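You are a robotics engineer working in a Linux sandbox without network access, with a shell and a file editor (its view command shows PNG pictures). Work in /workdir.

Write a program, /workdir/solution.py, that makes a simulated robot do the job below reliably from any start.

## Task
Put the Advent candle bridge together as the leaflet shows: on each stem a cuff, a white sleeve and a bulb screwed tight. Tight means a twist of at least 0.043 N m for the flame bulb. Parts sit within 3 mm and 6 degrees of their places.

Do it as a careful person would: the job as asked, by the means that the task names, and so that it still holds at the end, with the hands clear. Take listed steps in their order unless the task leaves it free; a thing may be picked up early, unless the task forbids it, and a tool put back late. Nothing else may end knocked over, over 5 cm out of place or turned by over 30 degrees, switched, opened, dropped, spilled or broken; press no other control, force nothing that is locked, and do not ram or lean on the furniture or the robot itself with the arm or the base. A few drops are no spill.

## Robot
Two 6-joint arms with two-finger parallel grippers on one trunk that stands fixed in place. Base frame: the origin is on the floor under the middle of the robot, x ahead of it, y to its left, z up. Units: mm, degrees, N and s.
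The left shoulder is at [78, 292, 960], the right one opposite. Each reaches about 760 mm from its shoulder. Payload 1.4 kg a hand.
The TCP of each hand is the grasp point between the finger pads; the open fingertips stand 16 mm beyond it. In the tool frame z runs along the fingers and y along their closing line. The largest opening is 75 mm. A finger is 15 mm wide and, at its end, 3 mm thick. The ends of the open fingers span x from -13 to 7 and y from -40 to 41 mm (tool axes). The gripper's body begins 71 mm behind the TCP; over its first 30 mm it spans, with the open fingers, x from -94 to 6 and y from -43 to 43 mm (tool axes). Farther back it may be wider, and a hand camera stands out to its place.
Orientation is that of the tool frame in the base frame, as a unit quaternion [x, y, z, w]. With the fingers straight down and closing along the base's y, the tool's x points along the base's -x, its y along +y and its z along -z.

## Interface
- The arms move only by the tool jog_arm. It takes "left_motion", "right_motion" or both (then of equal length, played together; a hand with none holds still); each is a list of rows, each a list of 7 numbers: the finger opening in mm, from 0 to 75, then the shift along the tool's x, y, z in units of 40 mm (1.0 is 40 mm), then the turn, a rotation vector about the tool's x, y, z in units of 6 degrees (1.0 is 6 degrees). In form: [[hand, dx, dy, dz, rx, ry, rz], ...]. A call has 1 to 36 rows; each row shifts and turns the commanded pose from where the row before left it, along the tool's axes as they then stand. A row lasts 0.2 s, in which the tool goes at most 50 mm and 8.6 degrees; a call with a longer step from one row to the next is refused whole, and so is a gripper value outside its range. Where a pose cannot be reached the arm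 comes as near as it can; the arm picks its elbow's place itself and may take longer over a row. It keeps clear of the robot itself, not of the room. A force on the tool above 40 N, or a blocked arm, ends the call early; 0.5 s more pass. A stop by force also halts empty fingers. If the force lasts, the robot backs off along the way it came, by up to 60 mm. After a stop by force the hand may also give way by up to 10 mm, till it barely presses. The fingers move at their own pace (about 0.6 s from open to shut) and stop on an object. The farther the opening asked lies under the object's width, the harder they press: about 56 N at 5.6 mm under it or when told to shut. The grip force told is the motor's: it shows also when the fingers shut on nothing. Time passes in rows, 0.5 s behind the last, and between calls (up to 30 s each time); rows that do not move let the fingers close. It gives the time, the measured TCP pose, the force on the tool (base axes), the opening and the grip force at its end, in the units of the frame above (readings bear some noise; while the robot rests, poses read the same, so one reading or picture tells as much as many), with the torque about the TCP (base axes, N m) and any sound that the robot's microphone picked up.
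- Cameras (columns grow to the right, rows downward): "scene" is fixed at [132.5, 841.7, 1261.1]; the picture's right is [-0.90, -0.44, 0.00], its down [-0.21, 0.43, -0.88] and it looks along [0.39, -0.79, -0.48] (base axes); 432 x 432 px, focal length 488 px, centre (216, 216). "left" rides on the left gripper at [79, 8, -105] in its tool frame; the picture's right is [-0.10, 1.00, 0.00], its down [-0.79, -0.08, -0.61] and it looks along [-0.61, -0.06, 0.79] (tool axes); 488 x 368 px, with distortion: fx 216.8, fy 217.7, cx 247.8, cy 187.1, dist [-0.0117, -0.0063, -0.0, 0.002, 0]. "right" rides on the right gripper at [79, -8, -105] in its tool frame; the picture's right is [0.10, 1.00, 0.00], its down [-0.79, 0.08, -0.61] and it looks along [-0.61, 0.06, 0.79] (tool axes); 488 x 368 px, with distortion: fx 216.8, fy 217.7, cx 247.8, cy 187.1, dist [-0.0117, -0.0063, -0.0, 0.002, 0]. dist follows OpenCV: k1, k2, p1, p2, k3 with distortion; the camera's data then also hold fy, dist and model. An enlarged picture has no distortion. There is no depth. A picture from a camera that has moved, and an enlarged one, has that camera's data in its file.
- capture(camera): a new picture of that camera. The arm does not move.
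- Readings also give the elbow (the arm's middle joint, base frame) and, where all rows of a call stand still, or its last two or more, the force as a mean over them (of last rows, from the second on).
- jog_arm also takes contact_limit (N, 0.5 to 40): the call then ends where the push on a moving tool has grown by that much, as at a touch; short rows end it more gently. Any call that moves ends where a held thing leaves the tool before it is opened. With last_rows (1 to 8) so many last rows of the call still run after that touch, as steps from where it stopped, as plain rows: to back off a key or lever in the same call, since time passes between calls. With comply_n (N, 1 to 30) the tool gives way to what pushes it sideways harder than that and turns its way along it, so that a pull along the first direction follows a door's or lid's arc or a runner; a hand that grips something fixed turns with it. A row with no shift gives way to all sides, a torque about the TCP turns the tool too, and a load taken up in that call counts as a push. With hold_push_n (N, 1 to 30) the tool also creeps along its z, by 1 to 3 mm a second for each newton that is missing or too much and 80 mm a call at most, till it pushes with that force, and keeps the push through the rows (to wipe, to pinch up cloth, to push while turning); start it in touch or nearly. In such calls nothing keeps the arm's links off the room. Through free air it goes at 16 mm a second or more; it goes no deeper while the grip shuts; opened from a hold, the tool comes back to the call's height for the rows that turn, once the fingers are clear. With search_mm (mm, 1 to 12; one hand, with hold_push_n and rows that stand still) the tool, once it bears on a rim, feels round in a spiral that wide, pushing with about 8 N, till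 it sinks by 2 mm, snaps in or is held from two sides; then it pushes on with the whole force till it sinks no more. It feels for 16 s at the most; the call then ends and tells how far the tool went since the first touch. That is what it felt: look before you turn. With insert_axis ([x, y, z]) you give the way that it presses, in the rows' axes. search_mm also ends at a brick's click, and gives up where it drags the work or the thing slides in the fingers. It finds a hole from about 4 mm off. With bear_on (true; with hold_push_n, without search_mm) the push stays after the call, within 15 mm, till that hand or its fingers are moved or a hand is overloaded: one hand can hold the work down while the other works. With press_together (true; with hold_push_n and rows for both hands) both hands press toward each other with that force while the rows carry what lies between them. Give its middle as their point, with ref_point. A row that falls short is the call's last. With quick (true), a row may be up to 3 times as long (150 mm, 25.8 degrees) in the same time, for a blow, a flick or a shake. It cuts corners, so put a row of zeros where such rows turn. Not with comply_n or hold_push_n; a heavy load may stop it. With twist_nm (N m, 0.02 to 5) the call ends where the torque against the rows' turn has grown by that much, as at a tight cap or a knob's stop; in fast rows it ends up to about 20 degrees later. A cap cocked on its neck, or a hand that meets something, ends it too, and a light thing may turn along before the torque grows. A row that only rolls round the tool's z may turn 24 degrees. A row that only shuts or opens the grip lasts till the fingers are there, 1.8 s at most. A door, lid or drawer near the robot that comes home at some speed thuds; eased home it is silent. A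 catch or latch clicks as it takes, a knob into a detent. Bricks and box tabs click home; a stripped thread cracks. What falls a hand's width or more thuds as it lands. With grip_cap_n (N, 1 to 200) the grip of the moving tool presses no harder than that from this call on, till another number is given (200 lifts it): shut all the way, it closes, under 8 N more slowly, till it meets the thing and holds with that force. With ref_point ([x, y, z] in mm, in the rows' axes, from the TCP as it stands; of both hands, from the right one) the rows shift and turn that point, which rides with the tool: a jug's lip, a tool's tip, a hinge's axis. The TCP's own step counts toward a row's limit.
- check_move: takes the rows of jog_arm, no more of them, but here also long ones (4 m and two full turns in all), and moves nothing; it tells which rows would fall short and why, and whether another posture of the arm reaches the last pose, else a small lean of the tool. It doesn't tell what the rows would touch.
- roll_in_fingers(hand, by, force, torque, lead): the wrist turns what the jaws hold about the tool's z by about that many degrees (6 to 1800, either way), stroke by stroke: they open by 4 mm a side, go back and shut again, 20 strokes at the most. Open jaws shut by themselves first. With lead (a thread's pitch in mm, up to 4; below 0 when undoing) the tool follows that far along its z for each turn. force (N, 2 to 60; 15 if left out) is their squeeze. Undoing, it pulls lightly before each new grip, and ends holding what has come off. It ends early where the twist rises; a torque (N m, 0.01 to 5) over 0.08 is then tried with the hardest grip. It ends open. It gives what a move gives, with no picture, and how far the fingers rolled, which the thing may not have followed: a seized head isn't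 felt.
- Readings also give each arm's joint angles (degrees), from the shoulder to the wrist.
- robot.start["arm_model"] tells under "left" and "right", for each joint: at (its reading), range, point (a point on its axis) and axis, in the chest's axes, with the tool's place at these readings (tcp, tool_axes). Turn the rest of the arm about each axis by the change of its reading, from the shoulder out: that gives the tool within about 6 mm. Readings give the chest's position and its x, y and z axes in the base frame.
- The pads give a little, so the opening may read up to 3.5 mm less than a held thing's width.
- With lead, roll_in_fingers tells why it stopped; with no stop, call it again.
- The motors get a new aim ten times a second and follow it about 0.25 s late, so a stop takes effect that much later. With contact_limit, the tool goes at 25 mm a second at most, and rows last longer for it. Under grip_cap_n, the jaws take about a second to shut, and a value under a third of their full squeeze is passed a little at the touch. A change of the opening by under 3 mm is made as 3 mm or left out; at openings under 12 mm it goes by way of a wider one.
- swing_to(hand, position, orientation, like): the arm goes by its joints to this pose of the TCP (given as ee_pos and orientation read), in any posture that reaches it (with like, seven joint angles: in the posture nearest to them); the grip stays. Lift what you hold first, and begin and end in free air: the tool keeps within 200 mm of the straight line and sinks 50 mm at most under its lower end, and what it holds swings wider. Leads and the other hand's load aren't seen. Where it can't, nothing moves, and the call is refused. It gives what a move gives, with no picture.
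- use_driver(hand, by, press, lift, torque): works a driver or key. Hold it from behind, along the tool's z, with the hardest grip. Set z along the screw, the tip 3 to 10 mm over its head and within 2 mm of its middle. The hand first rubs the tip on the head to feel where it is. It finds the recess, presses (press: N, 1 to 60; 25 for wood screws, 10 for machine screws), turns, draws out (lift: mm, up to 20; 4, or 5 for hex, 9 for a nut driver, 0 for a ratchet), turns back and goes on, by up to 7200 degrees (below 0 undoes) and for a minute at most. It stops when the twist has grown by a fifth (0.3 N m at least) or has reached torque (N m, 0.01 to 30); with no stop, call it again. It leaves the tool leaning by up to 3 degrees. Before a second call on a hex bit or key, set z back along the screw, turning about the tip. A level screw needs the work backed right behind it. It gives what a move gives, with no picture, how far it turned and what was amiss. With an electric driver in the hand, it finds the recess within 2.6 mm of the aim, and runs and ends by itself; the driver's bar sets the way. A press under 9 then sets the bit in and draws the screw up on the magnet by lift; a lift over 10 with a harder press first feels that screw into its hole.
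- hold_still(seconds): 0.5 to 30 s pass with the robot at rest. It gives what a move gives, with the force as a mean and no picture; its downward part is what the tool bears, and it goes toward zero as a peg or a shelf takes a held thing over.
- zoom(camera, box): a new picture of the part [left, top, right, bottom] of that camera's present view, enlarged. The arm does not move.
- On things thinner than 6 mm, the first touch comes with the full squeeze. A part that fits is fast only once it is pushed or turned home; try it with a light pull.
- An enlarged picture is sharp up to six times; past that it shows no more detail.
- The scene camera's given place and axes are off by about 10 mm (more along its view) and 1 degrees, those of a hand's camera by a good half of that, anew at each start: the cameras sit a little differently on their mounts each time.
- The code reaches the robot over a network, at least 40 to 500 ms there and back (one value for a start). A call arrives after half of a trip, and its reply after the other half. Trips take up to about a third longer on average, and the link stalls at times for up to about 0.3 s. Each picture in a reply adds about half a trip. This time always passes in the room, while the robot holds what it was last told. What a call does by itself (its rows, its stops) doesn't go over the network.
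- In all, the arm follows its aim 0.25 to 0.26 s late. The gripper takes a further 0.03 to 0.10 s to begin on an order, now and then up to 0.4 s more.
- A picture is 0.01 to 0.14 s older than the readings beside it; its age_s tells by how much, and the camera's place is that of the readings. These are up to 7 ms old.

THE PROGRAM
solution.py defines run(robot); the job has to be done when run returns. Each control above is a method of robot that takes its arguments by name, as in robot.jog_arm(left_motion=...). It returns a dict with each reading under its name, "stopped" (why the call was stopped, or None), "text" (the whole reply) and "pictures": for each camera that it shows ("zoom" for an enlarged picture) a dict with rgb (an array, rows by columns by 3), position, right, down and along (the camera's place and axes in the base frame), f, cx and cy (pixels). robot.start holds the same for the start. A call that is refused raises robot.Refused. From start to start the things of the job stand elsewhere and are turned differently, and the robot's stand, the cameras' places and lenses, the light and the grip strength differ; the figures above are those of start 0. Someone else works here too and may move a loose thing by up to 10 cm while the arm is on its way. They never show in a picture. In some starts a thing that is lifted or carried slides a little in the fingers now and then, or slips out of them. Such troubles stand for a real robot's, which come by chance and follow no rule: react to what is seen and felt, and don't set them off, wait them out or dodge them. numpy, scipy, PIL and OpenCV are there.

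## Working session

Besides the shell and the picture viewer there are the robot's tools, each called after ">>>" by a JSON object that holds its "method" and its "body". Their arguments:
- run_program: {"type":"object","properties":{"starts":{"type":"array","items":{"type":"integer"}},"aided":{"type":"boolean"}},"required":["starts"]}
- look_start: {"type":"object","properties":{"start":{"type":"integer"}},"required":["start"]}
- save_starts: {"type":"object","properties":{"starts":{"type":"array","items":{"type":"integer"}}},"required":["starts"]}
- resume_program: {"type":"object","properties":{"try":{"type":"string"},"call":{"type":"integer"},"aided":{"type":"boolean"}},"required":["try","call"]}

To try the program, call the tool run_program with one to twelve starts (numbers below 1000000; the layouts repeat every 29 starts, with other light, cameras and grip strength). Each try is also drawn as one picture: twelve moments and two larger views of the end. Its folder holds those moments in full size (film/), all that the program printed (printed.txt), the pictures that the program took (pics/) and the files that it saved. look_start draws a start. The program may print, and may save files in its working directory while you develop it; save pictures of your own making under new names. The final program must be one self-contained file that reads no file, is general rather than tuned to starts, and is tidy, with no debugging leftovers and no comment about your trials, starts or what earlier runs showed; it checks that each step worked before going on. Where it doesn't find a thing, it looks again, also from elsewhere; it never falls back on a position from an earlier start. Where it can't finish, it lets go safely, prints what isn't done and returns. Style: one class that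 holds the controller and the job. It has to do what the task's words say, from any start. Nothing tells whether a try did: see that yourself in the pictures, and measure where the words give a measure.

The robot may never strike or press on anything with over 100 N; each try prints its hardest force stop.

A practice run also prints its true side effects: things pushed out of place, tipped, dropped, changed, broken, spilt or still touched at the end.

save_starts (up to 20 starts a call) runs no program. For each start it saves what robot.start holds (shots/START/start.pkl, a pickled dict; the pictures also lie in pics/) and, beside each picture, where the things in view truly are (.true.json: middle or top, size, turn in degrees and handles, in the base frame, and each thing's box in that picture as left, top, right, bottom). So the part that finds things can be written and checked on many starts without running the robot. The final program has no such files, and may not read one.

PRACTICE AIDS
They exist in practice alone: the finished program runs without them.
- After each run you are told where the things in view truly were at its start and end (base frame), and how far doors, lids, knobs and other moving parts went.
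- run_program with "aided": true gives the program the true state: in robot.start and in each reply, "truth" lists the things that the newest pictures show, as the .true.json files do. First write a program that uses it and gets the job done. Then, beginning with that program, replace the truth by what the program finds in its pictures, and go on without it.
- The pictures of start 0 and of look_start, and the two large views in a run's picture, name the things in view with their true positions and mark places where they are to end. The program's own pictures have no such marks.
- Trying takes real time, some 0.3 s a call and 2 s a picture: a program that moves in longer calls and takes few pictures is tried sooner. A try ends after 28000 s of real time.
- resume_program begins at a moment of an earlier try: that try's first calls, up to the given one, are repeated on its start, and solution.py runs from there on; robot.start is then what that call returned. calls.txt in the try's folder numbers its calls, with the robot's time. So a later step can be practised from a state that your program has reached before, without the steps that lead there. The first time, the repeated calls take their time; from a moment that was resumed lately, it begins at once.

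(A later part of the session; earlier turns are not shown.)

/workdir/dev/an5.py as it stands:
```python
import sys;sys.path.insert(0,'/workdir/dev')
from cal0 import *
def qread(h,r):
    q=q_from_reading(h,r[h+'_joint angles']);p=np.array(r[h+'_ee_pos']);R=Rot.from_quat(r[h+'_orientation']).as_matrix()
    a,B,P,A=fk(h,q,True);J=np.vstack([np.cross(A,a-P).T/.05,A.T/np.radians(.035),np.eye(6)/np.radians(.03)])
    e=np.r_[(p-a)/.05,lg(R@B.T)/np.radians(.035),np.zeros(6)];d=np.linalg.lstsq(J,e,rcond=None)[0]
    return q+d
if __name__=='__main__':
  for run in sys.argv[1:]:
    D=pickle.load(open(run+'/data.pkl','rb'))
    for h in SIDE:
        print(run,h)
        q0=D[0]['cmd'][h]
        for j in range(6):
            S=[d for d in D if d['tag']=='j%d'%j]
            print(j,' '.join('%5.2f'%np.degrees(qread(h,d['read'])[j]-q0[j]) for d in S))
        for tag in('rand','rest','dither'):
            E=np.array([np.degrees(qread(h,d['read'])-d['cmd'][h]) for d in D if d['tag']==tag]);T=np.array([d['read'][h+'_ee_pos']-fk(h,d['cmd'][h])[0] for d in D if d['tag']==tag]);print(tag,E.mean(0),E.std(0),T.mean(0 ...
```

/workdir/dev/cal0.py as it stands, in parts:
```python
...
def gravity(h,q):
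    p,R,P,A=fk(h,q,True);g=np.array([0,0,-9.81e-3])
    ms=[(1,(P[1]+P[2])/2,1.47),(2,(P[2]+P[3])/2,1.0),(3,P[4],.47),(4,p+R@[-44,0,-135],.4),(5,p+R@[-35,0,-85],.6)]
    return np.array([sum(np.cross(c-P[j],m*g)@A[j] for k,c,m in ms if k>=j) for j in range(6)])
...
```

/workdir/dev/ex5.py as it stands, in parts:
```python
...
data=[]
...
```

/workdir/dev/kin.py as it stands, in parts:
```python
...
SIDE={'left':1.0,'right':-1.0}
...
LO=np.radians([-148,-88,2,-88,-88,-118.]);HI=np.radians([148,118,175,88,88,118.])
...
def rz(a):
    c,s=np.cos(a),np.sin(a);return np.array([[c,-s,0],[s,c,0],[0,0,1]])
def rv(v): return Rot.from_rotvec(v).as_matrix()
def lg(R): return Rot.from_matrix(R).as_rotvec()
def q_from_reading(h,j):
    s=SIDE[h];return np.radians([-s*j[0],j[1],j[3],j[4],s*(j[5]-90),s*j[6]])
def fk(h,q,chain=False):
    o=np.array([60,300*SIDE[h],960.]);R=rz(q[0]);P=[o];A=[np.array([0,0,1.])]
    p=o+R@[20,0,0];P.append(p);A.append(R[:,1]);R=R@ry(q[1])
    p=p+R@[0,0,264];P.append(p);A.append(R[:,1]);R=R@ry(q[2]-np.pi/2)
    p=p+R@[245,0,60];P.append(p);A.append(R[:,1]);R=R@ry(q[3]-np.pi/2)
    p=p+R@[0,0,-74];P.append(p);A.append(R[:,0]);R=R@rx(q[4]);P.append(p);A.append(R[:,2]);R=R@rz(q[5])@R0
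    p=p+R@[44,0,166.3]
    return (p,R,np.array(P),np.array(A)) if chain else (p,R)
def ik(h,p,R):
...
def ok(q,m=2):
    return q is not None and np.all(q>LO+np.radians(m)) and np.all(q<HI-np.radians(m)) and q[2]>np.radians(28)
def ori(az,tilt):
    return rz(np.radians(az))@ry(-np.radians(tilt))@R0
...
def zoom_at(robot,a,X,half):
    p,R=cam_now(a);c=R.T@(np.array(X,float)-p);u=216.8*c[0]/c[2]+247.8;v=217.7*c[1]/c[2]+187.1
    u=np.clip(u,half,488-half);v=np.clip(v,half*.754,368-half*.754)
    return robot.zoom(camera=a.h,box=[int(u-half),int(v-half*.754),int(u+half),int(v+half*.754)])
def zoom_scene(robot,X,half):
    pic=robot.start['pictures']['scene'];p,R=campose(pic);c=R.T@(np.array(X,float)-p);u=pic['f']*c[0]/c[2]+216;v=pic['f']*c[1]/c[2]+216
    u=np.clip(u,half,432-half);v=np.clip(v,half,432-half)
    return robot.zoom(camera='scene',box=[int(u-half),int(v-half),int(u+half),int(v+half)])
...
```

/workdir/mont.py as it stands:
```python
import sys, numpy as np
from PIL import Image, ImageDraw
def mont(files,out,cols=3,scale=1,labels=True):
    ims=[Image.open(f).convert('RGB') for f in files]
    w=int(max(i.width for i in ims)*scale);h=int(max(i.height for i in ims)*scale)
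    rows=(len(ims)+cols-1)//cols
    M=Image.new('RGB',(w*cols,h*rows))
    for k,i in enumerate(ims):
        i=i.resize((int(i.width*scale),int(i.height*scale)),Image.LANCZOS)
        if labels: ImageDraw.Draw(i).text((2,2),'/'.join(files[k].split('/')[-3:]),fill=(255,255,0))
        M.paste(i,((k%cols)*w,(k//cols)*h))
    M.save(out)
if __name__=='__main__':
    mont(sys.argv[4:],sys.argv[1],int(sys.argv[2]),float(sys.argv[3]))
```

```bash
cd /workdir
cat > /tmp/a.py <<'EOF'
import sys;sys.path.insert(0,'/workdir/dev')
from an5 import *
for run in ('runs/009_start0','runs/009_start5'):
    D=pickle.load(open(run+'/data.pkl','rb'))
    for h in SIDE:
        X=[(d['cmd'][h]-D[i-1]['cmd'][h],np.degrees(qread(h,d['read'])-d['cmd'][h]),gravity(h,d['cmd'][h])) for i,d in enumerate(D) if d['tag']=='rand']
        o=[]
        for j in range(6):
            Y=[x for x in X if abs(x[0][j])>np.radians(1.5)]
            A=np.array([[1,np.sign(x[0][j])] for x in Y]);b=np.array([x[1][j] for x in Y]);c=np.linalg.lstsq(A,b,rcond=None)[0];o.append('%.2f %.2f s%.2f'%(*c,np.std(b-A@c)))
        print(run,h,' | '.join(o))
EOF
python3 /tmp/a.py
```

```text
runs/009_start0 left -0.01 -0.31 s0.12 | 0.16 -0.50 s0.20 | 0.04 -0.40 s0.25 | -0.05 -0.45 s0.16 | 0.03 -0.39 s0.16 | 0.04 -0.42 s0.17
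runs/009_start0 right 0.00 -0.31 s0.12 | 0.16 -0.49 s0.12 | -0.03 -0.52 s0.22 | 0.02 -0.45 s0.20 | -0.05 -0.34 s0.14 | 0.01 -0.40 s0.14
runs/009_start5 left 0.00 -0.23 s0.09 | 0.12 -0.52 s0.15 | 0.05 -0.54 s0.20 | -0.08 -0.53 s0.14 | -0.01 -0.50 s0.12 | -0.06 -0.46 s0.10
runs/009_start5 right -0.00 -0.27 s0.12 | 0.12 -0.43 s0.13 | 0.01 -0.59 s0.15 | 0.01 -0.51 s0.17 | -0.03 -0.45 s0.13 | 0.05 -0.23 s0.15
```

```bash
cd /workdir && cat > dev/arm1.py <<'EOF'
import pickle
np.set_printoptions(precision=2,suppress=True,linewidth=200)
def gravity(h,q):
    p,R,P,A=fk(h,q,True);g=np.array([0,0,-9.81e-3])
    ms=[(1,(P[1]+P[2])/2,1.47),(2,(P[2]+P[3])/2,1.0),(3,P[4],.47),(4,p+R@[-44,0,-135],.4),(5,p+R@[-35,0,-85],.6)]
    return np.array([sum(np.cross(c-P[j],m*g)@A[j] for k,c,m in ms if k>=j) for j in range(6)])
CAL={'left':np.array([0.02,-0.56,0.34,1.32,-0.36,-1.6,-4.71,3.78,3.12,0.03,0.31,-0.06,0,0.05,0.03,0.15,0.55,-0.01,0,-0.06,0.04,0.14,0.11,0.13,8.08,-0.56,-2.72,0.11,-0.49]),
'right':np.array([0.69,0.02,-0.97,4.52,-2.67,-3.1,-3.61,0.14,2.6,0.21,0.07,0.06,0,0.04,0.2,0.23,1.55,0.01,0,0,-0.1,0.12,-0.01,0.21,17.76,1.28,-2.6,0.04,-0.71])}
def model(h,q):
    x=CAL[h];g=gravity(h,q);p,R=fk(h,q+np.radians(x[:6]+x[12:18]*g+x[18:24]*np.tanh(g/.05)))
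    o=np.array([60,300*SIDE[h],960]);Q=rv(np.radians(np.r_[x[27:29],0]));return o+Q@(p-o)+x[24:27],Q@R
def qread(h,r):
    q=q_from_reading(h,r[h+'_joint angles']);p=np.array(r[h+'_ee_pos']);R=Rot.from_quat(r[h+'_orientation']).as_matrix()
    a,B,P,A=fk(h,q,True);J=np.vstack([np.cross(A,a-P).T/.05,A.T/np.radians(.035),np.eye(6)/np.radians(.03)])
    e=np.r_[(p-a)/.05,lg(R@B.T)/np.radians(.035),np.zeros(6)];return q+np.linalg.lstsq(J,e,rcond=None)[0]
BAND=np.radians([.28,.5,.5,.5,.45,.42]);SAG=np.radians([0,.16,.04,-.04,0,0])
class Hand:
    def __init__(s,robot,h):
        s.r=robot;s.h=h;s.last=robot.start;s.open=75 if s.last[h+'_opening']>70 else 0;s.anchor()
    def anchor(s):
        s.cmd=s.q;p,R=fk(s.h,s.cmd);s.last=s.r.swing_to(hand=s.h,position=p.tolist(),orientation=Rot.from_matrix(R).as_quat().tolist());s.goal=s.pose
    @property
    def q(s): return qread(s.h,s.last)
    @property
    def pose(s): return model(s.h,s.q)
    def solve(s,p,R):
        a,B=np.array(p,float),R
        for _ in range(4):
            q=ik(s.h,a,B)
            if q is None: return None
            u,V=model(s.h,q);a=a+p-u;B=R@V.T@B
        return q
    def send(s,qs,**kw):
        rows=[];p0,R0_=fk(s.h,s.cmd)
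        for q in qs:
            p,R=fk(s.h,q);n=int(max(1,np.ceil(np.linalg.norm(p-p0)/45),np.ceil(np.degrees(np.linalg.norm(lg(R0_.T@R)))/8)))
            for k in range(1,n+1):
                p,R=fk(s.h,s.cmd+(q-s.cmd)*k/n);rows.append([float(s.open),*map(float,R0_.T@(p-p0)/40),*map(float,np.degrees(lg(R0_.T@R))/6)]);p0,R0_=p,R
            s.cmd=q
        for i in range(0,len(rows),36):
            s.last=s.r.jog_arm(**{s.h+'_motion':rows[i:i+36]},**kw)
            if s.last['stopped']:
                print('STOP',s.last['stopped']);s.cmd=s.q;break
        return s.last
    def follow(s,qs,**kw):
        prev=s.q;lag=s.cmd-prev;out=[]
        for q in qs:
            d=q-prev;lag=np.where(abs(d)>np.radians(.04),np.sign(d)*BAND-SAG,lag);out.append(q+lag);prev=q
        return s.send(out,**kw)
    def line(s,p,R=None,step=15,**kw):
        p0,R0_=s.pose;R=s.goal[1] if R is None else R;p=np.array(p,float);w=lg(R0_.T@R);s.goal=(p,R)
        n=int(max(1,np.ceil(np.linalg.norm(p-p0)/step),np.ceil(np.degrees(np.linalg.norm(w))/5)))
        qs=[s.solve(p0+(p-p0)*k/n,R0_@rv(w*k/n)) for k in range(1,n+1)];assert all(ok(q,0) for q in qs),(p,qs[-1])
        return s.follow(qs,**kw)
    def joint(s,p,R,**kw):
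        q=s.solve(p,R);assert ok(q,0),(p,q);q0=s.q;s.goal=(np.array(p,float),R);n=int(np.degrees(abs(q-q0).max())/4)+1
        return s.follow([q0+(q-q0)*k/n for k in range(1,n+1)],**kw)
    def settle(s,tol=.6,n=6):
        for i in range(n):
            e=s.goal[0]-s.pose[0]
            if np.linalg.norm(e)<tol: break
            d=s.solve(*s.goal)-s.q;w=s.cmd-s.q;m=abs(d)>np.radians(.08);f=np.sign(d)*BAND-SAG
            s.send([np.where(m,s.q+d+np.where(d*(w-f)>0,w,f),s.cmd)])
        return i,s.goal[0]-s.pose[0]
    def grip(s,o,**kw):
        s.open=o;return s.send([s.cmd],**kw)
    def say(s,tag,name=None):
        r=s.last;p,R=s.pose;t=''
        if name:
            c=[x for x in r['truth'] if name in x['name']];x=min(c,key=lambda x:np.linalg.norm(np.array(x['centre'])-p));t=(x['centre'],x['yaw'],x['tilt'])
        print(tag,'p',p,'lag',np.degrees(s.cmd-s.q),'F',r[s.h+'_force'],'T',r[s.h+'_ft_torque'],'o',r[s.h+'_opening'],r[s.h+'_finger_force'],t,[l for l in r['text'].split('\n') if 'sound' in l or 'hear' in l])
EOF
cat > dev/ex6.py <<'EOF'
def run(robot):
    L=Hand(robot,'left');up=np.array([0,0,1.])
    print(robot.check_move(left_motion=[[75,0,0,0,0,0,0]])['text'])
    X=np.array([470,3,886.]);Y=np.array([335,25,886.]);best=None
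    for t in range(20,50,5):
        for az in range(-90,60,5):
            Q=[L.solve(X+10*up,ori(az,t)),L.solve(Y+10*up,ori(az-80.7,t)),L.solve(X+40*up,ori(az,t))]
            if all(ok(q,3) for q in Q):
                m=min(np.degrees(min((q-LO).min(),(HI-q).min())) for q in Q)
                if best is None or m-t*.2>best[0]: best=(m-t*.2,az,t)
    print(best);_,az,t=best;R=ori(az,t)
    L.grip(45);L.joint(X+40*up,R);L.line(X);print(L.settle());L.say('at','base');zoom_scene(robot,X,60);robot.capture(camera='left')
    L.grip(0);L.say('shut','base')
    for z in(5,10,15,20): L.line(X+z*up);L.say('lift','base')
    print(L.settle());L.say('lifted','base');zoom_scene(robot,X-70*up,100)
    L.line(Y+20*up,ori(az-80.7,t));L.say('moved','base');print(L.settle());L.say('moved','base')
    for z in(10,5,0): L.line(Y+z*up);L.say('down','base')
    L.grip(45);L.say('open','base');L.line(Y+50*up);L.say('away','base');zoom_scene(robot,Y-70*up,100)
    # bulb
    B=np.array([306,312,748.5]);d=np.array([np.cos(np.radians(141)),np.sin(np.radians(141)),0]);R=ori(-39,-22);P=B+1.5*d+R@[0,0,-8.5]
    L.open=32;L.joint(P+170*up,ori(-39,0));L.line(P+50*up,R);L.settle();robot.capture(camera='left');L.line(P+10*up);L.settle();L.line(P);print(L.settle());L.say('at','bulb');zoom_scene(robot,B,40);robot.capture(camera='left')
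    L.grip(0,grip_cap_n=15);L.say('shut','bulb');L.line(P+60*up);L.say('up','bulb');zoom_at(robot,L,fk('left',L.q)[0],60)
EOF
cat dev/kin.py dev/arm1.py dev/ex6.py > solution.py
```

```text
(no output)
```

>>> {"method": "run_program", "body": {"starts": [0], "aided": true}}

```text
start 0: the program crashed; ended at 72 s after 65 calls; force stops 6, the hardest at 56 N; side effects: none; picture: runs/010_start0/film.png
truly, at the start (base frame, mm): stepped candle base middle [470.0, 3.0, 817.0], turned 171.0 degrees; candle cuff middle [430.0, 439.0, 755.0], turned 78.0 degrees; candle sleeve middle [623.0, 431.0, 775.0], turned 33.0 degrees; candle cuff middle [560.0, 360.0, 755.0], turned 99.0 degrees; candle sleeve middle [407.0, 284.0, 783.0], turned -78.0 degrees; candle cuff middle [329.0, 262.0, 754.0], turned 114.0 degrees; candle sleeve middle [452.0, 322.0, 783.0], turned -46.0 degrees; candle cuff middle [543.0, -184.0, 755.0], turned -106.0 degrees; candle sleeve middle [329.0, -376.0, 775.0], turned -4.0 degrees; candle cuff middle [553.0, -379.0, 753.0], turned 7.0 degrees; candle sleeve middle [622.0, -249.0, 783.0], turned 76.0 degrees; flame bulb middle [509.0, 478.0, 748.0], turned 80.0 degrees; flame bulb middle [579.0, 240.0, 747.0], turned 93.0 degrees; flame bulb middle [306.0, 312.0, 748.0], turned -129.0 degrees; flame bulb middle [601.0, -145.0, 747.0], turned 126.0 degrees; flame bulb middle [415.0, -272.0, 755.0], turned 8.0 degrees
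truly, at the end (base frame, mm): stepped candle base middle [322.0, 31.0, 816.0], turned 128.0 degrees; candle cuff middle [431.0, 439.0, 755.0], turned 79.0 degrees; candle sleeve middle [623.0, 431.0, 775.0], turned 33.0 degrees; candle cuff middle [561.0, 360.0, 755.0], turned 99.0 degrees; candle sleeve middle [376.0, 237.0, 757.0], turned -35.0 degrees; candle cuff middle [330.0, 261.0, 753.0], turned 113.0 degrees; candle sleeve middle [453.0, 322.0, 783.0], turned -46.0 degrees; candle sleeve middle [329.0, -376.0, 775.0], turned -4.0 degrees; candle cuff middle [553.0, -379.0, 753.0], turned 7.0 degrees; flame bulb middle [509.0, 478.0, 748.0], turned 80.0 degrees; flame bulb middle [579.0, 240.0, 747.0], turned 93.0 degrees; flame bulb middle [306.0, 312.0, 748.0], turned -129.0 degrees; flame bulb middle [415.0, -272.0, 755.0], turned 8.0 degrees; first candle board middle [471.0, 360.0, 752.0], turned -90.0 degrees; second candle board middle [511.0, -265.0, 752.0], turned -92.0 degrees
[333.69  25.24 934.39] lag [-0.05 -0.88 -0.47  0.22 -0.61  0.35] F [1.5, -1.6, -1.3] T [-0.01, -0.09, 0.05] o 44.4 0.0 ([322.0, 31.0, 816.0], 128.0, 1) []
STOP stopped in row 1 (left hand): the force on the tool passed its limit at 43 N (the readings are from after the stop); the commanded pose is now the measured one
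STOP stopped in row 1 (left hand): the force on the tool passed its limit at 47 N (the readings are from after the stop); the commanded pose is now the measured one
STOP stopped in row 1 (left hand): the force on the tool passed its limit at 46 N (the readings are from after the stop); the commanded pose is now the measured one
STOP stopped in row 1 (left hand): the force on the tool passed its limit at 56 N (the readings are from after the stop); the commanded pose is now the measured one
STOP stopped in row 1 (left hand): the force on the tool passed its limit at 51 N (the readings are from after the stop); the commanded pose is now the measured one
STOP stopped in row 1 (left hand): the force on the tool passed its limit at 53 N (the readings are from after the stop); the commanded pose is now the measured one
(5, array([-14.49,  -9.46, -37.95]))
at p [321.8  320.4  794.33] lag [ 0.47  5.88  2.33 -5.6  -5.57 -2.4 ] F [-2.7, 1.7, 31.1] T [-1.2, -2.59, 0.02] o 32.7 1.7 ([306.0, 312.0, 748.0], -129.0, 92) []
shut p [325.74 321.66 795.16] lag [ 0.14  6.01  2.75 -5.42 -5.6  -1.82] F [-2.3, 1.9, 32.3] T [-1.43, -2.46, 0.07] o 0.9 2.8 ([306.0, 312.0, 748.0], -129.0, 92) []
up p [302.29 307.85 806.47] lag [-0.12 -1.62 -0.7   2.18  1.49  0.3 ] F [0.2, -0.6, -0.5] T [0.07, -0.08, 0.02] o 0.3 0.1 ([306.0, 312.0, 748.0], -129.0, 92) []
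Traceback (most recent call last):
  File "solution.py", line 175, in run
    L.grip(0,grip_cap_n=15);L.say('shut','bulb');L.line(P+60*up);L.say('up','bulb');zoom_at(robot,L,fk('left',L.q)[0],60)
                                                                                    ~~~~~~~^^^^^^^^^^^^^^^^^^^^^^^^^^^^^^
  File "solution.py", line 74, in zoom_at
    p,R=cam_now(a);c=R.T@(np.array(X,float)-p);u=216.8*c[0]/c[2]+247.8;v=217.7*c[1]/c[2]+187.1
        ~~~~~~~^^^
  File "solution.py", line 70, in cam_now
    p,R=a.meas();s=SIDE[a.h]
        ^^^^^^
AttributeError: 'Hand' object has no attribute 'meas'
```

```bash
cd /workdir && head -30 runs/010_start0/printed.txt; ls runs/010_start0/pics; python3 mont.py tmp/a.png 3 1 runs/010_start0/pics/0[0-9][1-9]*.png runs/010_start0/pics/0[1-9]0*.png 2>&1 | tail -1
```

```text
every row is in reach
(np.float64(49.3713462584235), -5, 40)
(5, array([0.18, 0.07, 0.2 ]))
at p [469.82   2.93 885.8 ] lag [-0.22 -0.77 -0.37 -0.66  0.38 -0.18] F [-1.4, 0.7, -1.3] T [-0.02, 0.05, 0.02] o 45.0 0.1 ([470.0, 3.0, 817.0], 171.0, 0) []
shut p [469.63   2.64 885.98] lag [-0.18 -0.75 -0.36 -0.68  0.37 -0.25] F [0.8, -1.1, 0.0] T [0.05, -0.12, 0.1] o 15.6 56.2 ([470.0, 3.0, 817.0], 171.0, 0) []
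lift p [469.96   4.75 886.14] lag [ 0.08 -1.04 -0.9   0.84 -0.32  0.22] F [1.9, -2.1, 0.2] T [0.2, -0.08, 0.1] o 15.6 55.9 ([469.0, 3.0, 817.0], 171.0, 0) []
lift p [467.46   4.38 886.19] lag [-0.2  -1.42 -1.25  0.95  0.43 -0.56] F [-2.0, 3.7, -2.4] T [-0.16, 0.02, 0.12] o 15.6 56.1 ([468.0, 5.0, 817.0], 170.0, 0) []
lift p [465.42   7.72 887.15] lag [ 0.11 -1.62 -1.42  0.23  0.73 -0.67] F [1.2, -1.0, -3.2] T [-0.14, -0.07, 0.04] o 15.6 55.8 ([465.0, 7.0, 818.0], 170.0, 0) []
lift p [462.43   7.78 887.14] lag [-0.22 -1.98 -1.73  0.05  0.72 -0.8 ] F [-1.7, 3.3, -3.6] T [-0.27, -0.13, 0.1] o 15.6 56.0 ([463.0, 10.0, 818.0], 170.0, 1) []
(5, array([ 10.32, -10.87,  16.43]))
lifted p [459.68  13.87 889.57] lag [ 0.09 -4.08 -1.21 -4.03  1.97 -0.62] F [4.0, -3.8, -7.9] T [-0.05, 0.03, 0.04] o 15.6 56.2 ([458.0, 15.0, 818.0], 168.0, 2) []
moved p [333.94  39.02 884.83] lag [ 0.06 -2.62 -1.56 -0.28 -3.59 -0.17] F [-1.3, -0.1, -7.2] T [0.05, -0.28, 0.19] o 15.6 55.4 ([331.0, 32.0, 817.0], 128.0, 1) []
(5, array([-3.83, -6.05,  2.18]))
moved p [338.83  31.05 903.82] lag [-0.27 -3.08 -2.56 -4.15 -2.16  0.35] F [-1.6, 1.0, -10.2] T [0.09, 0.03, 0.02] o 15.6 56.1 ([338.0, 23.0, 836.0], 128.0, 3) []
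down p [327.29  38.41 883.76] lag [-0.08 -0.32  0.1  -3.71 -2.89  0.1 ] F [-1.9, 3.0, 1.3] T [0.12, -0.43, 0.2] o 15.6 56.1 ([325.0, 33.0, 817.0], 128.0, 2) []
down p [327.9   39.25 883.72] lag [ 0.18 -0.52  0.17 -4.07 -2.66  0.67] F [-2.1, 2.4, 2.6] T [0.2, -0.4, 0.12] o 15.6 56.6 ([324.0, 33.0, 817.0], 128.0, 2) []
down p [326.8   38.14 883.09] lag [-0.17  0.96  0.66 -4.93 -2.6   0.58] F [-2.4, 4.2, 7.2] T [0.18, -0.67, 0.13] o 15.6 55.9 ([324.0, 33.0, 817.0], 128.0, 2) []
open p [334.07  26.11 887.34] lag [-0.19  0.71  0.47 -1.   -0.75  0.58] F [-0.4, -0.3, 1.7] T [0.09, 0.0, -0.01] o 44.4 0.1 ([322.0, 31.0, 816.0], 128.0, 1) []
away p [333.69  25.24 934.39] lag [-0.05 -0.88 -0.47  0.22 -0.61  0.35] F [1.5, -1.6, -1.3] T [-0.01, -0.09, 0.05] o 44.4 0.0 ([322.0, 31.0, 816.0], 128.0, 1) []
STOP stopped in row 1 (left hand): the force on the tool passed its limit at 43 N (the readings are from after the stop); the commanded pose is now the measured one
STOP stopped in row 1 (left hand): the force on the tool passed its limit at 47 N (the readings are from after the stop); the commanded pose is now the measured one
STOP stopped in row 1 (left hand): the force on the tool passed its limit at 46 N (the readings are from after the stop); the commanded pose is now the measured one
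STOP stopped in row 1 (left hand): the force on the tool passed its limit at 56 N (the readings are from after the stop); the commanded pose is now the measured one
STOP stopped in row 1 (left hand): the force on the tool passed its limit at 51 N (the readings are from after the stop); the commanded pose is now the measured one
STOP stopped in row 1 (left hand): the force on the tool passed its limit at 53 N (the readings are from after the stop); the commanded pose is now the measured one
(5, array([-14.49,  -9.46, -37.95]))
at p [321.8  320.4  794.33] lag [ 0.47  5.88  2.33 -5.6  -5.57 -2.4 ] F [-2.7, 1.7, 31.1] T [-1.2, -2.59, 0.02] o 32.7 1.7 ([306.0, 312.0, 748.0], -129.0, 92) []
shut p [325.74 321.66 795.16] lag [ 0.14  6.01  2.75 -5.42 -5.6  -1.82] F [-2.3, 1.9, 32.3] T [-1.43, -2.46, 0.07] o 0.9 2.8 ([306.0, 312.0, 748.0], -129.0, 92) []
up p [302.29 307.85 806.47] lag [-0.12 -1.62 -0.7   2.18  1.49  0.3 ] F [0.2, -0.6, -0.5] T [0.07, -0.08, 0.02] o 0.3 0.1 ([306.0, 312.0, 748.0], -129.0, 92) []
Traceback (most recent call last):
000_left.json
000_left.png
000_right.json
000_right.png
000_scene.json
000_scene.png
014_zoom.json
014_zoom.png
015_left.json
015_left.png
029_zoom.json
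029_zoom.png
045_zoom.json
045_zoom.png
056_left.json
056_left.png
073_zoom.json
073_zoom.png
074_left.json
074_left.png
FileNotFoundError: [Errno 2] No such file or directory: 'runs/010_start0/pics/0[1-9]0*.png'
```

View /workdir/runs/010_start0/film.png

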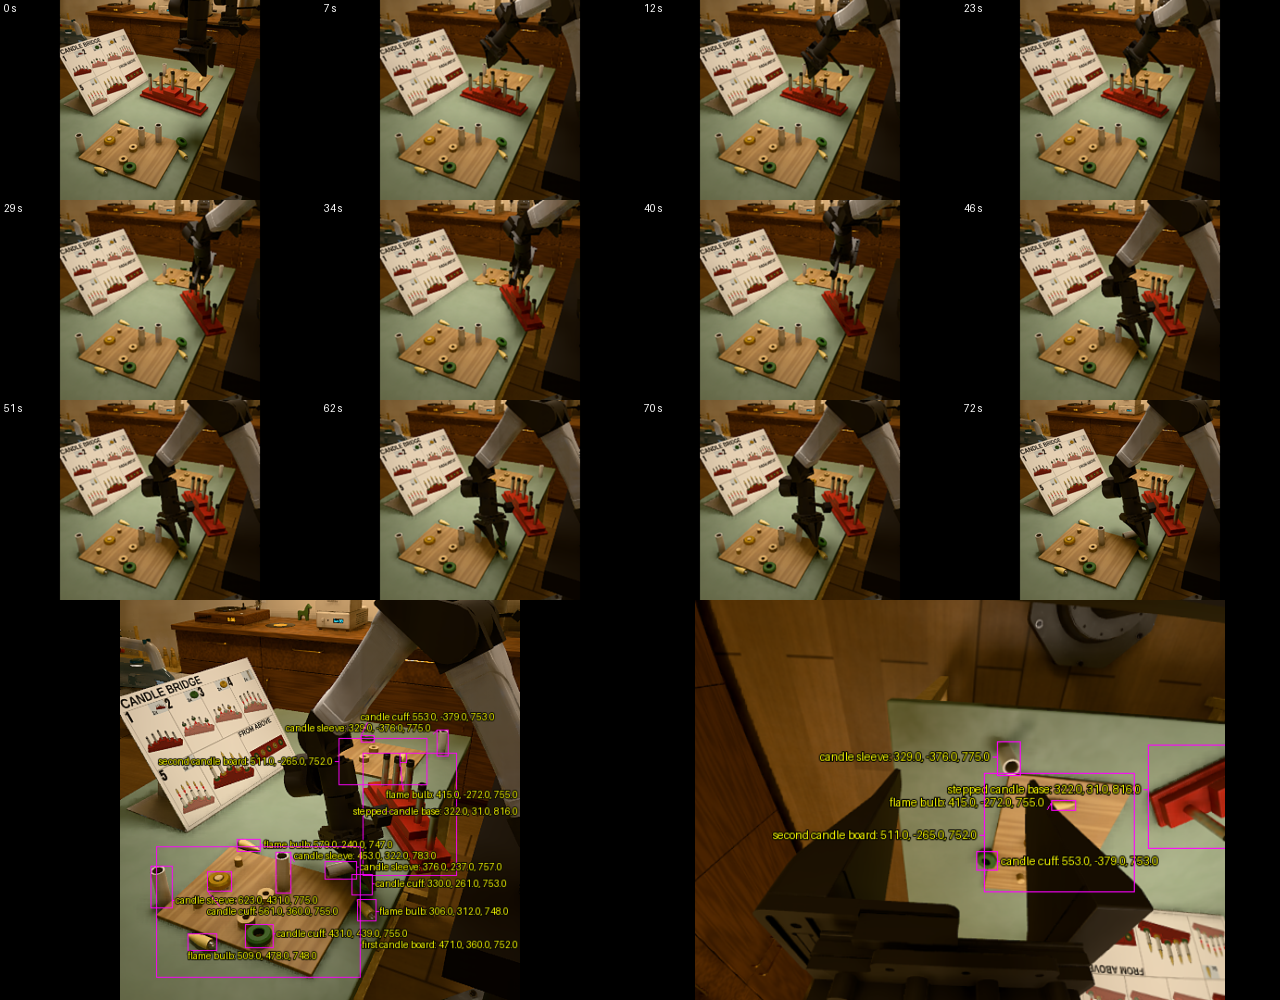

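```bash
cd /workdir && cat dev/kin.py dev/arm1.py > /tmp/m.py && cat >> /tmp/m.py <<'EOF'
h='left'
for run in ('runs/009_start0','runs/009_start5'):
  D=pickle.load(open(run+'/data.pkl','rb'))
  for h in SIDE:
    X=[];Y=[]
    for d in D:
        r=d['read'];q=qread(h,r);p,R,P,A=fk(h,q,True);J=np.vstack([np.cross(A,p-P).T/1000,A.T]);X.append(d['cmd'][h]-q);Y.append(J.T@np.r_[r[h+'_force'],r[h+'_ft_torque']])
    X=np.array(X);Y=np.array(Y);print([np.round(np.r_[np.polyfit(X[:,j],Y[:,j],1),np.corrcoef(X[:,j],Y[:,j])[0,1]],2).tolist() for j in range(6)])
h='left'
class F:h='left'
q=Hand.solve(F,np.array([321.8,320.4,794.33]),ori(-39,-22));p,R,P,A=fk(h,q,True);J=np.vstack([np.cross(A,p-P).T/1000,A.T]);print(J.T@[-2.7,1.7,31.1,-1.2,-2.59,.02]/np.radians([0.47,5.88,2.33,-5.6,-5.57,-2.4]))
for X in([335,149,880],[335,87,900],[335,25,920],[335,-37,900],[335,-99,880]):
    print(X)
    for t in(-70,-50,-30,0,20,40,60,75,90,110):
        print('%4d'%t,''.join('#' if ok(ik('left',np.array(X,float),ori(az,t)),3) else '.' for az in range(-180,180,5)))
EOF
python3 /tmp/m.py
```

```text
[[-21.96, -0.01, -0.34], [-4.26, -0.0, -0.1], [-70.94, -0.06, -0.57], [-1.21, -0.05, -0.02], [-5.15, -0.01, -0.23], [-2.76, 0.01, -0.27]]
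[[-25.79, 0.0, -0.41], [0.37, -0.01, 0.01], [-72.25, -0.02, -0.59], [-4.92, -0.04, -0.07], [-3.79, -0.02, -0.14], [-2.79, 0.01, -0.28]]
[[-16.69, 0.0, -0.24], [1.28, -0.01, 0.03], [-60.49, -0.07, -0.52], [-7.22, -0.05, -0.11], [-2.54, -0.01, -0.15], [-2.76, 0.0, -0.31]]
[[-23.69, -0.0, -0.44], [4.25, -0.02, 0.1], [-53.63, -0.03, -0.65], [5.33, -0.1, 0.13], [-2.16, -0.03, -0.11], [-5.68, 0.01, -0.45]]
[ 62.63 -92.57 -98.57 -13.1   -9.68  -6.98]
[335, 149, 880]
 -70 ....#########....................................########...............
 -50 ....#############............................#############..............
 -30 ....###################................##################...............
   0 ......#################################################.................
  20 .........############################################...................
  40 ...........#######################################......................
  60 ...............################################.........................
  75 .................#########.........#########............................
  90 ........................................................................
 110 ........................................................................
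[335, 87, 900]
 -70 ...#######......................................#######.................
 -50 ...##########................................##########.................
 -30 ...##############........................##############.................
   0 .....################################################...................
  20 .......############################################.....................
  40 .........########################################.......................
  60 ............##################################..........................
  75 ...............############################.............................
  90 ........................................................................
 110 ........................................................................
[335, 25, 920]
 -70 ...#####.......................................#####....................
 -50 ..########...................................########...................
 -30 ..##########...............................##########...................
   0 ...#################################################....................
  20 .....#############################################......................
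  40 ........#######################################.........................
  60 ..........###################################...........................
  75 .............#############################..............................
  90 ................####...............####.................................
 110 ........................................................................
[335, -37, 900]
 -70 ..#####.......................................#####.....................
 -50 .#######....................................########....................
 -30 .#########.................................#########....................
   0 ..################################################......................
  20 ....#############################################.......................
  40 .......######################################...........................
  60 .........##################################.............................
  75 ...........###############################..............................
  90 ..............#####...............#####.................................
 110 ........................................................................
[335, -99, 880]
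 -70 ..###.........................................###.......................
 -50 ######......................................######......................
 -30 #######....................................#######......................
   0 .###########...........................##########.......................
  20 ......#######################################...........................
  40 ........###################################.............................
  60 .........#################################..............................
  75 ..........###############################...............................
  90 ............########...........#######..................................
 110 ........................................................................
```

```bash
cd /workdir
python3 - <<'EOF'
s=open('dev/arm1.py').read()
s=s.replace("s.r=robot;s.h=h;","s.r=robot;s.h=h;s.load=0;")
s=s.replace("""prev=s.q;lag=s.cmd-prev;out=[]""","""prev=s.q;lag=s.cmd-prev-s.ff(prev);out=[]""").replace("out.append(q+lag)","out.append(q+lag+s.ff(q))")
s=s.replace("    def follow(s,","""    def ff(s,q):
        p,R,P,A=fk(s.h,q,True);return s.load*np.cross(A,p-P)[:,2]/1000/[80,80,80,10,10,10]
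    def bear(s,load):
        c=s.cmd-s.ff(s.q);a=s.load;Q=[]
        for s.load in np.linspace(a,load,5)[1:]: Q.append(c+s.ff(s.q))
        return s.send(Q)
    def meas(s): return fk(s.h,s.q)
    def follow(s,""").replace("f=np.sign(d)*BAND-SAG\n","f=np.sign(d)*BAND-SAG+s.ff(s.q)\n")
s=s.replace("print('STOP',s.last['stopped']);s.cmd=s.q;break","print('STOP',s.last['stopped'][:150]);s.cmd=s.q\n                if not kw: raise RuntimeError('stop')\n                break")
open('dev/arm1.py','w').write(s)
EOF
cat > dev/ex6.py <<'EOF'
up=np.array([0,0,1.])
def near(r,name,p):
    return min([x for x in r['truth'] if name in x['name']],key=lambda x:np.linalg.norm(np.array(x['centre'])-p))
def carry(robot,L):
    X=np.array([470,3,886.]);Y=np.array([345,25,886.]);az,t=-5,40;R=ori(az,t)
    L.grip(45);L.joint(X+40*up,R);L.line(X);L.settle()
    L.grip(0);L.say('shut','base');L.bear(8);L.say('bear','base')
    for z in(5,10,15): L.line(X+z*up);L.say('lift','base')
    print(L.settle());L.say('lifted','base')
    L.line(Y+15*up,ori(az-80.7,t));L.say('moved','base');print(L.settle());L.say('moved','base')
    for z in(5,0): L.line(Y+z*up);L.say('down','base')
    L.bear(0);L.say('rest','base')
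    L.grip(45);L.say('open','base');L.line(Y+50*up);L.say('away','base');zoom_scene(robot,Y-70*up,100)
def run(robot):
    L=Hand(robot,'left');carry(robot,L)
    B=np.array([579,240,747.5]);d=rz(np.radians(3))[:,0];R=ori(3,38);P=B+1.5*d+R@[0,0,-7]
    L.open=32;L.joint(P+[-60,0,150],R);L.line(P+50*up,R);L.settle();robot.capture(camera='left');L.line(P+10*up);L.settle();L.line(P);print(L.settle());L.say('at','bulb');zoom_scene(robot,B,30);zoom_at(robot,L,fk('left',L.q)[0],60)
    L.grip(0,grip_cap_n=20);L.say('shut','bulb');L.line(P+[-30,0,60]);L.line(P+[-100,0,200]);L.say('up','bulb');zoom_at(robot,L,fk('left',L.q)[0],60)
EOF
cat dev/kin.py dev/arm1.py dev/ex6.py > solution.py
```

```text
(no output)
```

>>> {"method": "run_program", "body": {"starts": [0], "aided": true}}

```text
start 0: the program crashed; ended at 27 s after 22 calls; force stops 0; side effects: none; picture: runs/011_start0/film.png
truly, at the start (base frame, mm): stepped candle base middle [470.0, 3.0, 817.0], turned 171.0 degrees; candle cuff middle [430.0, 439.0, 755.0], turned 78.0 degrees; candle sleeve middle [623.0, 431.0, 775.0], turned 33.0 degrees; candle cuff middle [560.0, 360.0, 755.0], turned 99.0 degrees; candle sleeve middle [407.0, 284.0, 783.0], turned -78.0 degrees; candle cuff middle [329.0, 262.0, 754.0], turned 114.0 degrees; candle sleeve middle [452.0, 322.0, 783.0], turned -46.0 degrees; candle cuff middle [543.0, -184.0, 755.0], turned -106.0 degrees; candle sleeve middle [329.0, -376.0, 775.0], turned -4.0 degrees; candle cuff middle [553.0, -379.0, 753.0], turned 7.0 degrees; candle sleeve middle [622.0, -249.0, 783.0], turned 76.0 degrees; flame bulb middle [509.0, 478.0, 748.0], turned 80.0 degrees; flame bulb middle [579.0, 240.0, 747.0], turned 93.0 degrees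; flame bulb middle [306.0, 312.0, 748.0], turned -129.0 degrees; flame bulb middle [601.0, -145.0, 747.0], turned 126.0 degrees; flame bulb middle [415.0, -272.0, 755.0], turned 8.0 degrees
truly, at the end (base frame, mm): stepped candle base middle [383.0, 14.0, 817.0], turned 117.0 degrees; candle cuff middle [430.0, 439.0, 755.0], turned 78.0 degrees; candle sleeve middle [623.0, 431.0, 775.0], turned 33.0 degrees; candle cuff middle [560.0, 360.0, 755.0], turned 99.0 degrees; candle sleeve middle [407.0, 284.0, 783.0], turned -78.0 degrees; candle cuff middle [329.0, 262.0, 754.0], turned 114.0 degrees; candle sleeve middle [452.0, 322.0, 783.0], turned -46.0 degrees; candle cuff middle [543.0, -184.0, 755.0], turned -106.0 degrees; candle sleeve middle [329.0, -376.0, 775.0], turned -4.0 degrees; candle cuff middle [553.0, -379.0, 753.0], turned 7.0 degrees; candle sleeve middle [622.0, -249.0, 783.0], turned 76.0 degrees; flame bulb middle [509.0, 478.0, 748.0], turned 80.0 degrees; flame bulb middle [579.0, 240.0, 747.0], turned 93.0 degrees; flame bulb middle [306.0, 312.0, 748.0], turned -129.0 degrees; flame bulb middle [601.0, -145.0, 747.0], turned 126.0 degrees; flame bulb middle [415.0, -272.0, 755.0], turned 8.0 degrees
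shut p [468.65   5.04 883.56] lag [ 0.12 -1.01  0.16  0.35 -0.14 -0.23] F [0.7, -2.2, -0.3] T [0.12, -0.14, 0.16] o 15.6 56.3 ([470.0, 3.0, 817.0], 171.0, 0) []
bear p [470.06   5.11 885.42] lag [ 0.04 -3.66 -1.71 -4.37  1.34 -0.19] F [-3.6, 1.8, -7.1] T [0.02, -0.14, 0.06] o 15.6 55.9 ([470.0, 3.0, 817.0], 171.0, 0) []
lift p [468.29   3.07 886.72] lag [-0.18 -3.7  -2.99 -4.07  2.13  0.45] F [-3.5, 3.5, -8.9] T [-0.06, -0.06, -0.04] o 15.6 55.5 ([469.0, 4.0, 818.0], 171.0, 0) []
lift p [469.55   5.7  889.85] lag [ 0.06 -3.87 -3.06 -4.07  2.17 -0.12] F [0.4, -1.0, -9.8] T [-0.06, -0.01, 0.03] o 15.6 55.7 ([469.0, 4.0, 821.0], 171.0, 1) []
lift p [467.16   3.54 891.68] lag [-0.17 -4.21 -3.1  -4.18  2.16  0.13] F [-2.8, 3.1, -11.4] T [-0.08, -0.07, -0.04] o 15.6 56.2 ([468.0, 5.0, 823.0], 171.0, 1) []
(5, array([-1.08, -1.15, -0.64]))
lifted p [471.08   4.15 901.64] lag [ 0.12 -2.2  -3.13 -5.2   2.26 -0.15] F [-2.4, 2.4, -8.9] T [-0.05, 0.08, 0.0] o 15.6 56.0 ([472.0, 2.0, 834.0], 171.0, 0) []
STOP stopped in row 14 (left hand): the held thing left the tool; the commanded pose is now the measured one
Traceback (most recent call last):
  File "solution.py", line 177, in run
    L=Hand(robot,'left');carry(robot,L)
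                         ~~~~~^^^^^^^^^
  File "solution.py", line 172, in carry
    L.line(Y+15*up,ori(az-80.7,t));L.say('moved','base');print(L.settle());L.say('moved','base')
    ~~~~~~^^^^^^^^^^^^^^^^^^^^^^^^
  File "solution.py", line 145, in line
    return s.follow(qs,**kw)
           ~~~~~~~~^^^^^^^^^
  File "solution.py", line 140, in follow
    return s.send(out,**kw)
           ~~~~~~^^^^^^^^^^
  File "solution.py", line 126, in send
    if not kw: raise RuntimeError('stop')
               ^^^^^^^^^^^^^^^^^^^^^^^^^^
RuntimeError: stop
```

View /workdir/runs/011_start0/film.png

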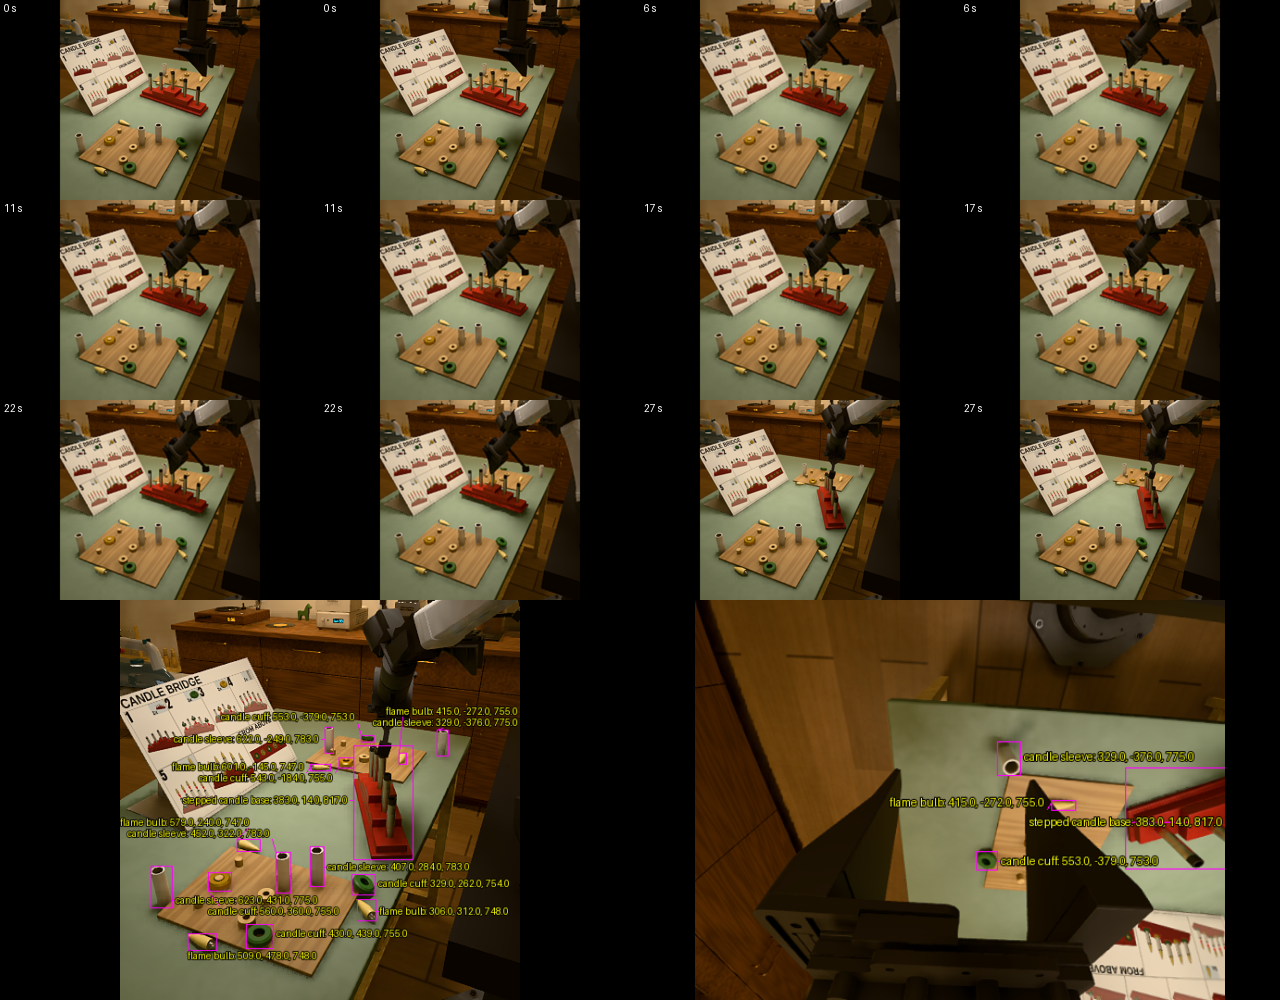

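```bash
cd /workdir && python3 - <<'EOF'
s=open('dev/ex6.py').read()
s=s.replace("886.","862.").replace("L.joint(X+40*up,R)","L.joint(X+64*up,R)").replace("L.line(Y+50*up)","L.line(Y+74*up)").replace("L.bear(8)","L.bear(9)")
s=s.replace("    L.line(Y+15*up,ori(az-80.7,t));L.say('moved','base');print","    for k in(.2,.4,.6,.8,1): L.line(X+(Y-X)*k+15*up,ori(az-80.7*k,t));L.say('moved','base')\n    print")
open('dev/ex6.py','w').write(s)
EOF
cat dev/kin.py dev/arm1.py dev/ex6.py > solution.py
```

```text
(no output)
```

>>> {"method": "run_program", "body": {"starts": [0], "aided": true}}

```text
start 0: the program ran to its end; ended at 74 s after 66 calls; force stops 0; side effects: advent bulb2 is still touched; picture: runs/012_start0/film.png
truly, at the start (base frame, mm): stepped candle base middle [470.0, 3.0, 817.0], turned 171.0 degrees; candle cuff middle [430.0, 439.0, 755.0], turned 78.0 degrees; candle sleeve middle [623.0, 431.0, 775.0], turned 33.0 degrees; candle cuff middle [560.0, 360.0, 755.0], turned 99.0 degrees; candle sleeve middle [407.0, 284.0, 783.0], turned -78.0 degrees; candle cuff middle [329.0, 262.0, 754.0], turned 114.0 degrees; candle sleeve middle [452.0, 322.0, 783.0], turned -46.0 degrees; candle cuff middle [543.0, -184.0, 755.0], turned -106.0 degrees; candle sleeve middle [329.0, -376.0, 775.0], turned -4.0 degrees; candle cuff middle [553.0, -379.0, 753.0], turned 7.0 degrees; candle sleeve middle [622.0, -249.0, 783.0], turned 76.0 degrees; flame bulb middle [509.0, 478.0, 748.0], turned 80.0 degrees; flame bulb middle [579.0, 240.0, 747.0], turned 93.0 degrees; flame bulb middle [306.0, 312.0, 748.0], turned -129.0 degrees; flame bulb middle [601.0, -145.0, 747.0], turned 126.0 degrees; flame bulb middle [415.0, -272.0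, 755.0], turned 8.0 degrees
truly, at the end (base frame, mm): stepped candle base middle [344.0, 24.0, 817.0], turned 89.0 degrees; candle cuff middle [431.0, 439.0, 755.0], turned 78.0 degrees; candle sleeve middle [623.0, 431.0, 775.0], turned 33.0 degrees; candle cuff middle [561.0, 360.0, 755.0], turned 99.0 degrees; candle sleeve middle [408.0, 284.0, 783.0], turned -78.0 degrees; candle cuff middle [330.0, 261.0, 753.0], turned 112.0 degrees; candle sleeve middle [453.0, 322.0, 783.0], turned -46.0 degrees; candle cuff middle [543.0, -184.0, 755.0], turned -106.0 degrees; candle sleeve middle [329.0, -376.0, 775.0], turned -4.0 degrees; candle cuff middle [553.0, -379.0, 753.0], turned 7.0 degrees; candle sleeve middle [622.0, -249.0, 783.0], turned 76.0 degrees; flame bulb middle [509.0, 478.0, 748.0], turned 80.0 degrees; flame bulb middle [469.0, 239.0, 935.0], turned 99.0 degrees; flame bulb middle [306.0, 312.0, 748.0], turned -129.0 degrees; flame bulb middle [601.0, -145.0, 747.0], turned 126.0 degrees; flame bulb middle [415.0, -272.0, 755.0], turned 8.0 degrees
-0.45]))
lifted p [470.11   4.66 877.45] lag [ 0.04 -2.76 -2.81 -4.46  1.51 -0.29] F [-2.7, 1.8, -10.2] T [-0.01, -0.09, 0.06] o 15.6 55.8 ([465.0, 3.0, 829.0], 169.0, 1) []
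moved p [446.71   3.9  876.61] lag [ 0.48 -4.05 -1.61 -5.92  0.38 -0.61] F [3.5, -2.3, -8.8] T [-0.03, 0.0, 0.01] o 15.6 55.8 ([442.0, 3.0, 827.0], 153.0, 1) []
moved p [422.4    9.46 876.6 ] lag [ 0.26 -4.04 -1.32 -6.63 -0.27 -0.53] F [4.0, -2.9, -8.7] T [0.0, 0.02, 0.04] o 15.6 55.8 ([417.0, 9.0, 828.0], 137.0, 1) []
moved p [396.83  13.75 877.26] lag [ 0.34 -3.72 -1.45 -5.33 -1.2  -0.55] F [4.3, -3.4, -10.0] T [-0.05, -0.1, 0.03] o 15.6 56.4 ([392.0, 14.0, 828.0], 121.0, 1) []
moved p [370.72  19.01 876.38] lag [ 0.37 -3.36 -1.88 -4.31 -2.1  -0.59] F [3.0, -2.9, -9.3] T [0.03, -0.04, 0.04] o 15.6 55.8 ([367.0, 19.0, 828.0], 105.0, 1) []
moved p [345.58  24.03 876.21] lag [ 0.31 -3.16 -2.79 -3.31 -2.91 -0.54] F [2.6, -0.9, -9.6] T [0.01, 0.02, 0.04] o 15.6 55.9 ([341.0, 25.0, 828.0], 89.0, 1) []
(5, array([-1.83,  1.18, -2.08]))
moved p [346.83  23.82 879.08] lag [ 0.3  -1.45 -1.49 -3.8  -2.19  0.35] F [-1.2, 0.5, -7.3] T [-0.09, -0.01, -0.05] o 15.6 56.2 ([344.0, 25.0, 832.0], 89.0, 0) []
down p [347.23  23.57 871.57] lag [ 0.26 -1.4  -1.62 -4.48 -2.9  -0.08] F [0.8, -2.0, -6.7] T [0.08, 0.03, 0.03] o 15.6 56.2 ([344.0, 24.0, 824.0], 88.0, 1) []
down p [346.01  22.51 866.14] lag [-0.11 -1.37 -1.82 -4.15 -2.01  0.36] F [0.6, 0.0, -6.2] T [0.02, 0.02, -0.01] o 15.6 55.8 ([344.0, 24.0, 819.0], 89.0, 1) []
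rest p [344.79  23.54 862.92] lag [-0.06  0.65  0.13  0.51  0.31  0.2 ] F [-2.3, 1.7, 1.1] T [-0.03, 0.13, -0.08] o 15.6 56.2 ([344.0, 24.0, 817.0], 89.0, 0) []
open p [345.08  23.54 863.31] lag [-0.1   0.71  0.1   0.57  0.34  0.22] F [-0.8, -0.1, 0.2] T [-0.01, -0.04, 0.02] o 44.4 0.0 ([344.0, 24.0, 817.0], 89.0, 0) []
away p [345.61  25.47 934.62] lag [ 0.21 -0.93 -0.45  0.46  0.27 -0.27] F [-0.6, 0.2, -2.0] T [-0.03, 0.0, 0.03] o 44.4 0.1 ([344.0, 24.0, 817.0], 89.0, 0) []
(5, array([-6.63,  0.98, -7.49]))
at p [582.82 238.87 760.5 ] lag [ 0.37  5.6   1.79  5.47 -1.66  0.45] F [-5.4, 0.3, 16.1] T [0.27, 0.09, 0.09] o 32.4 0.1 ([579.0, 240.0, 747.0], 93.0, 96) []
shut p [583.63 244.02 760.43] lag [ 0.2   5.48  1.97  5.35 -2.89  0.68] F [-4.5, 1.1, 16.8] T [0.14, 0.06, 0.07] o 15.9 16.3 ([579.0, 244.0, 747.0], 101.0, 96) []
up p [475.22 238.43 952.62] lag [ 0.08 -0.78 -0.35  0.1  -0.02  0.  ] F [1.7, 0.2, -1.7] T [-0.03, -0.09, -0.02] o 15.9 15.6 ([469.0, 239.0, 935.0], 99.0, 93) []
```

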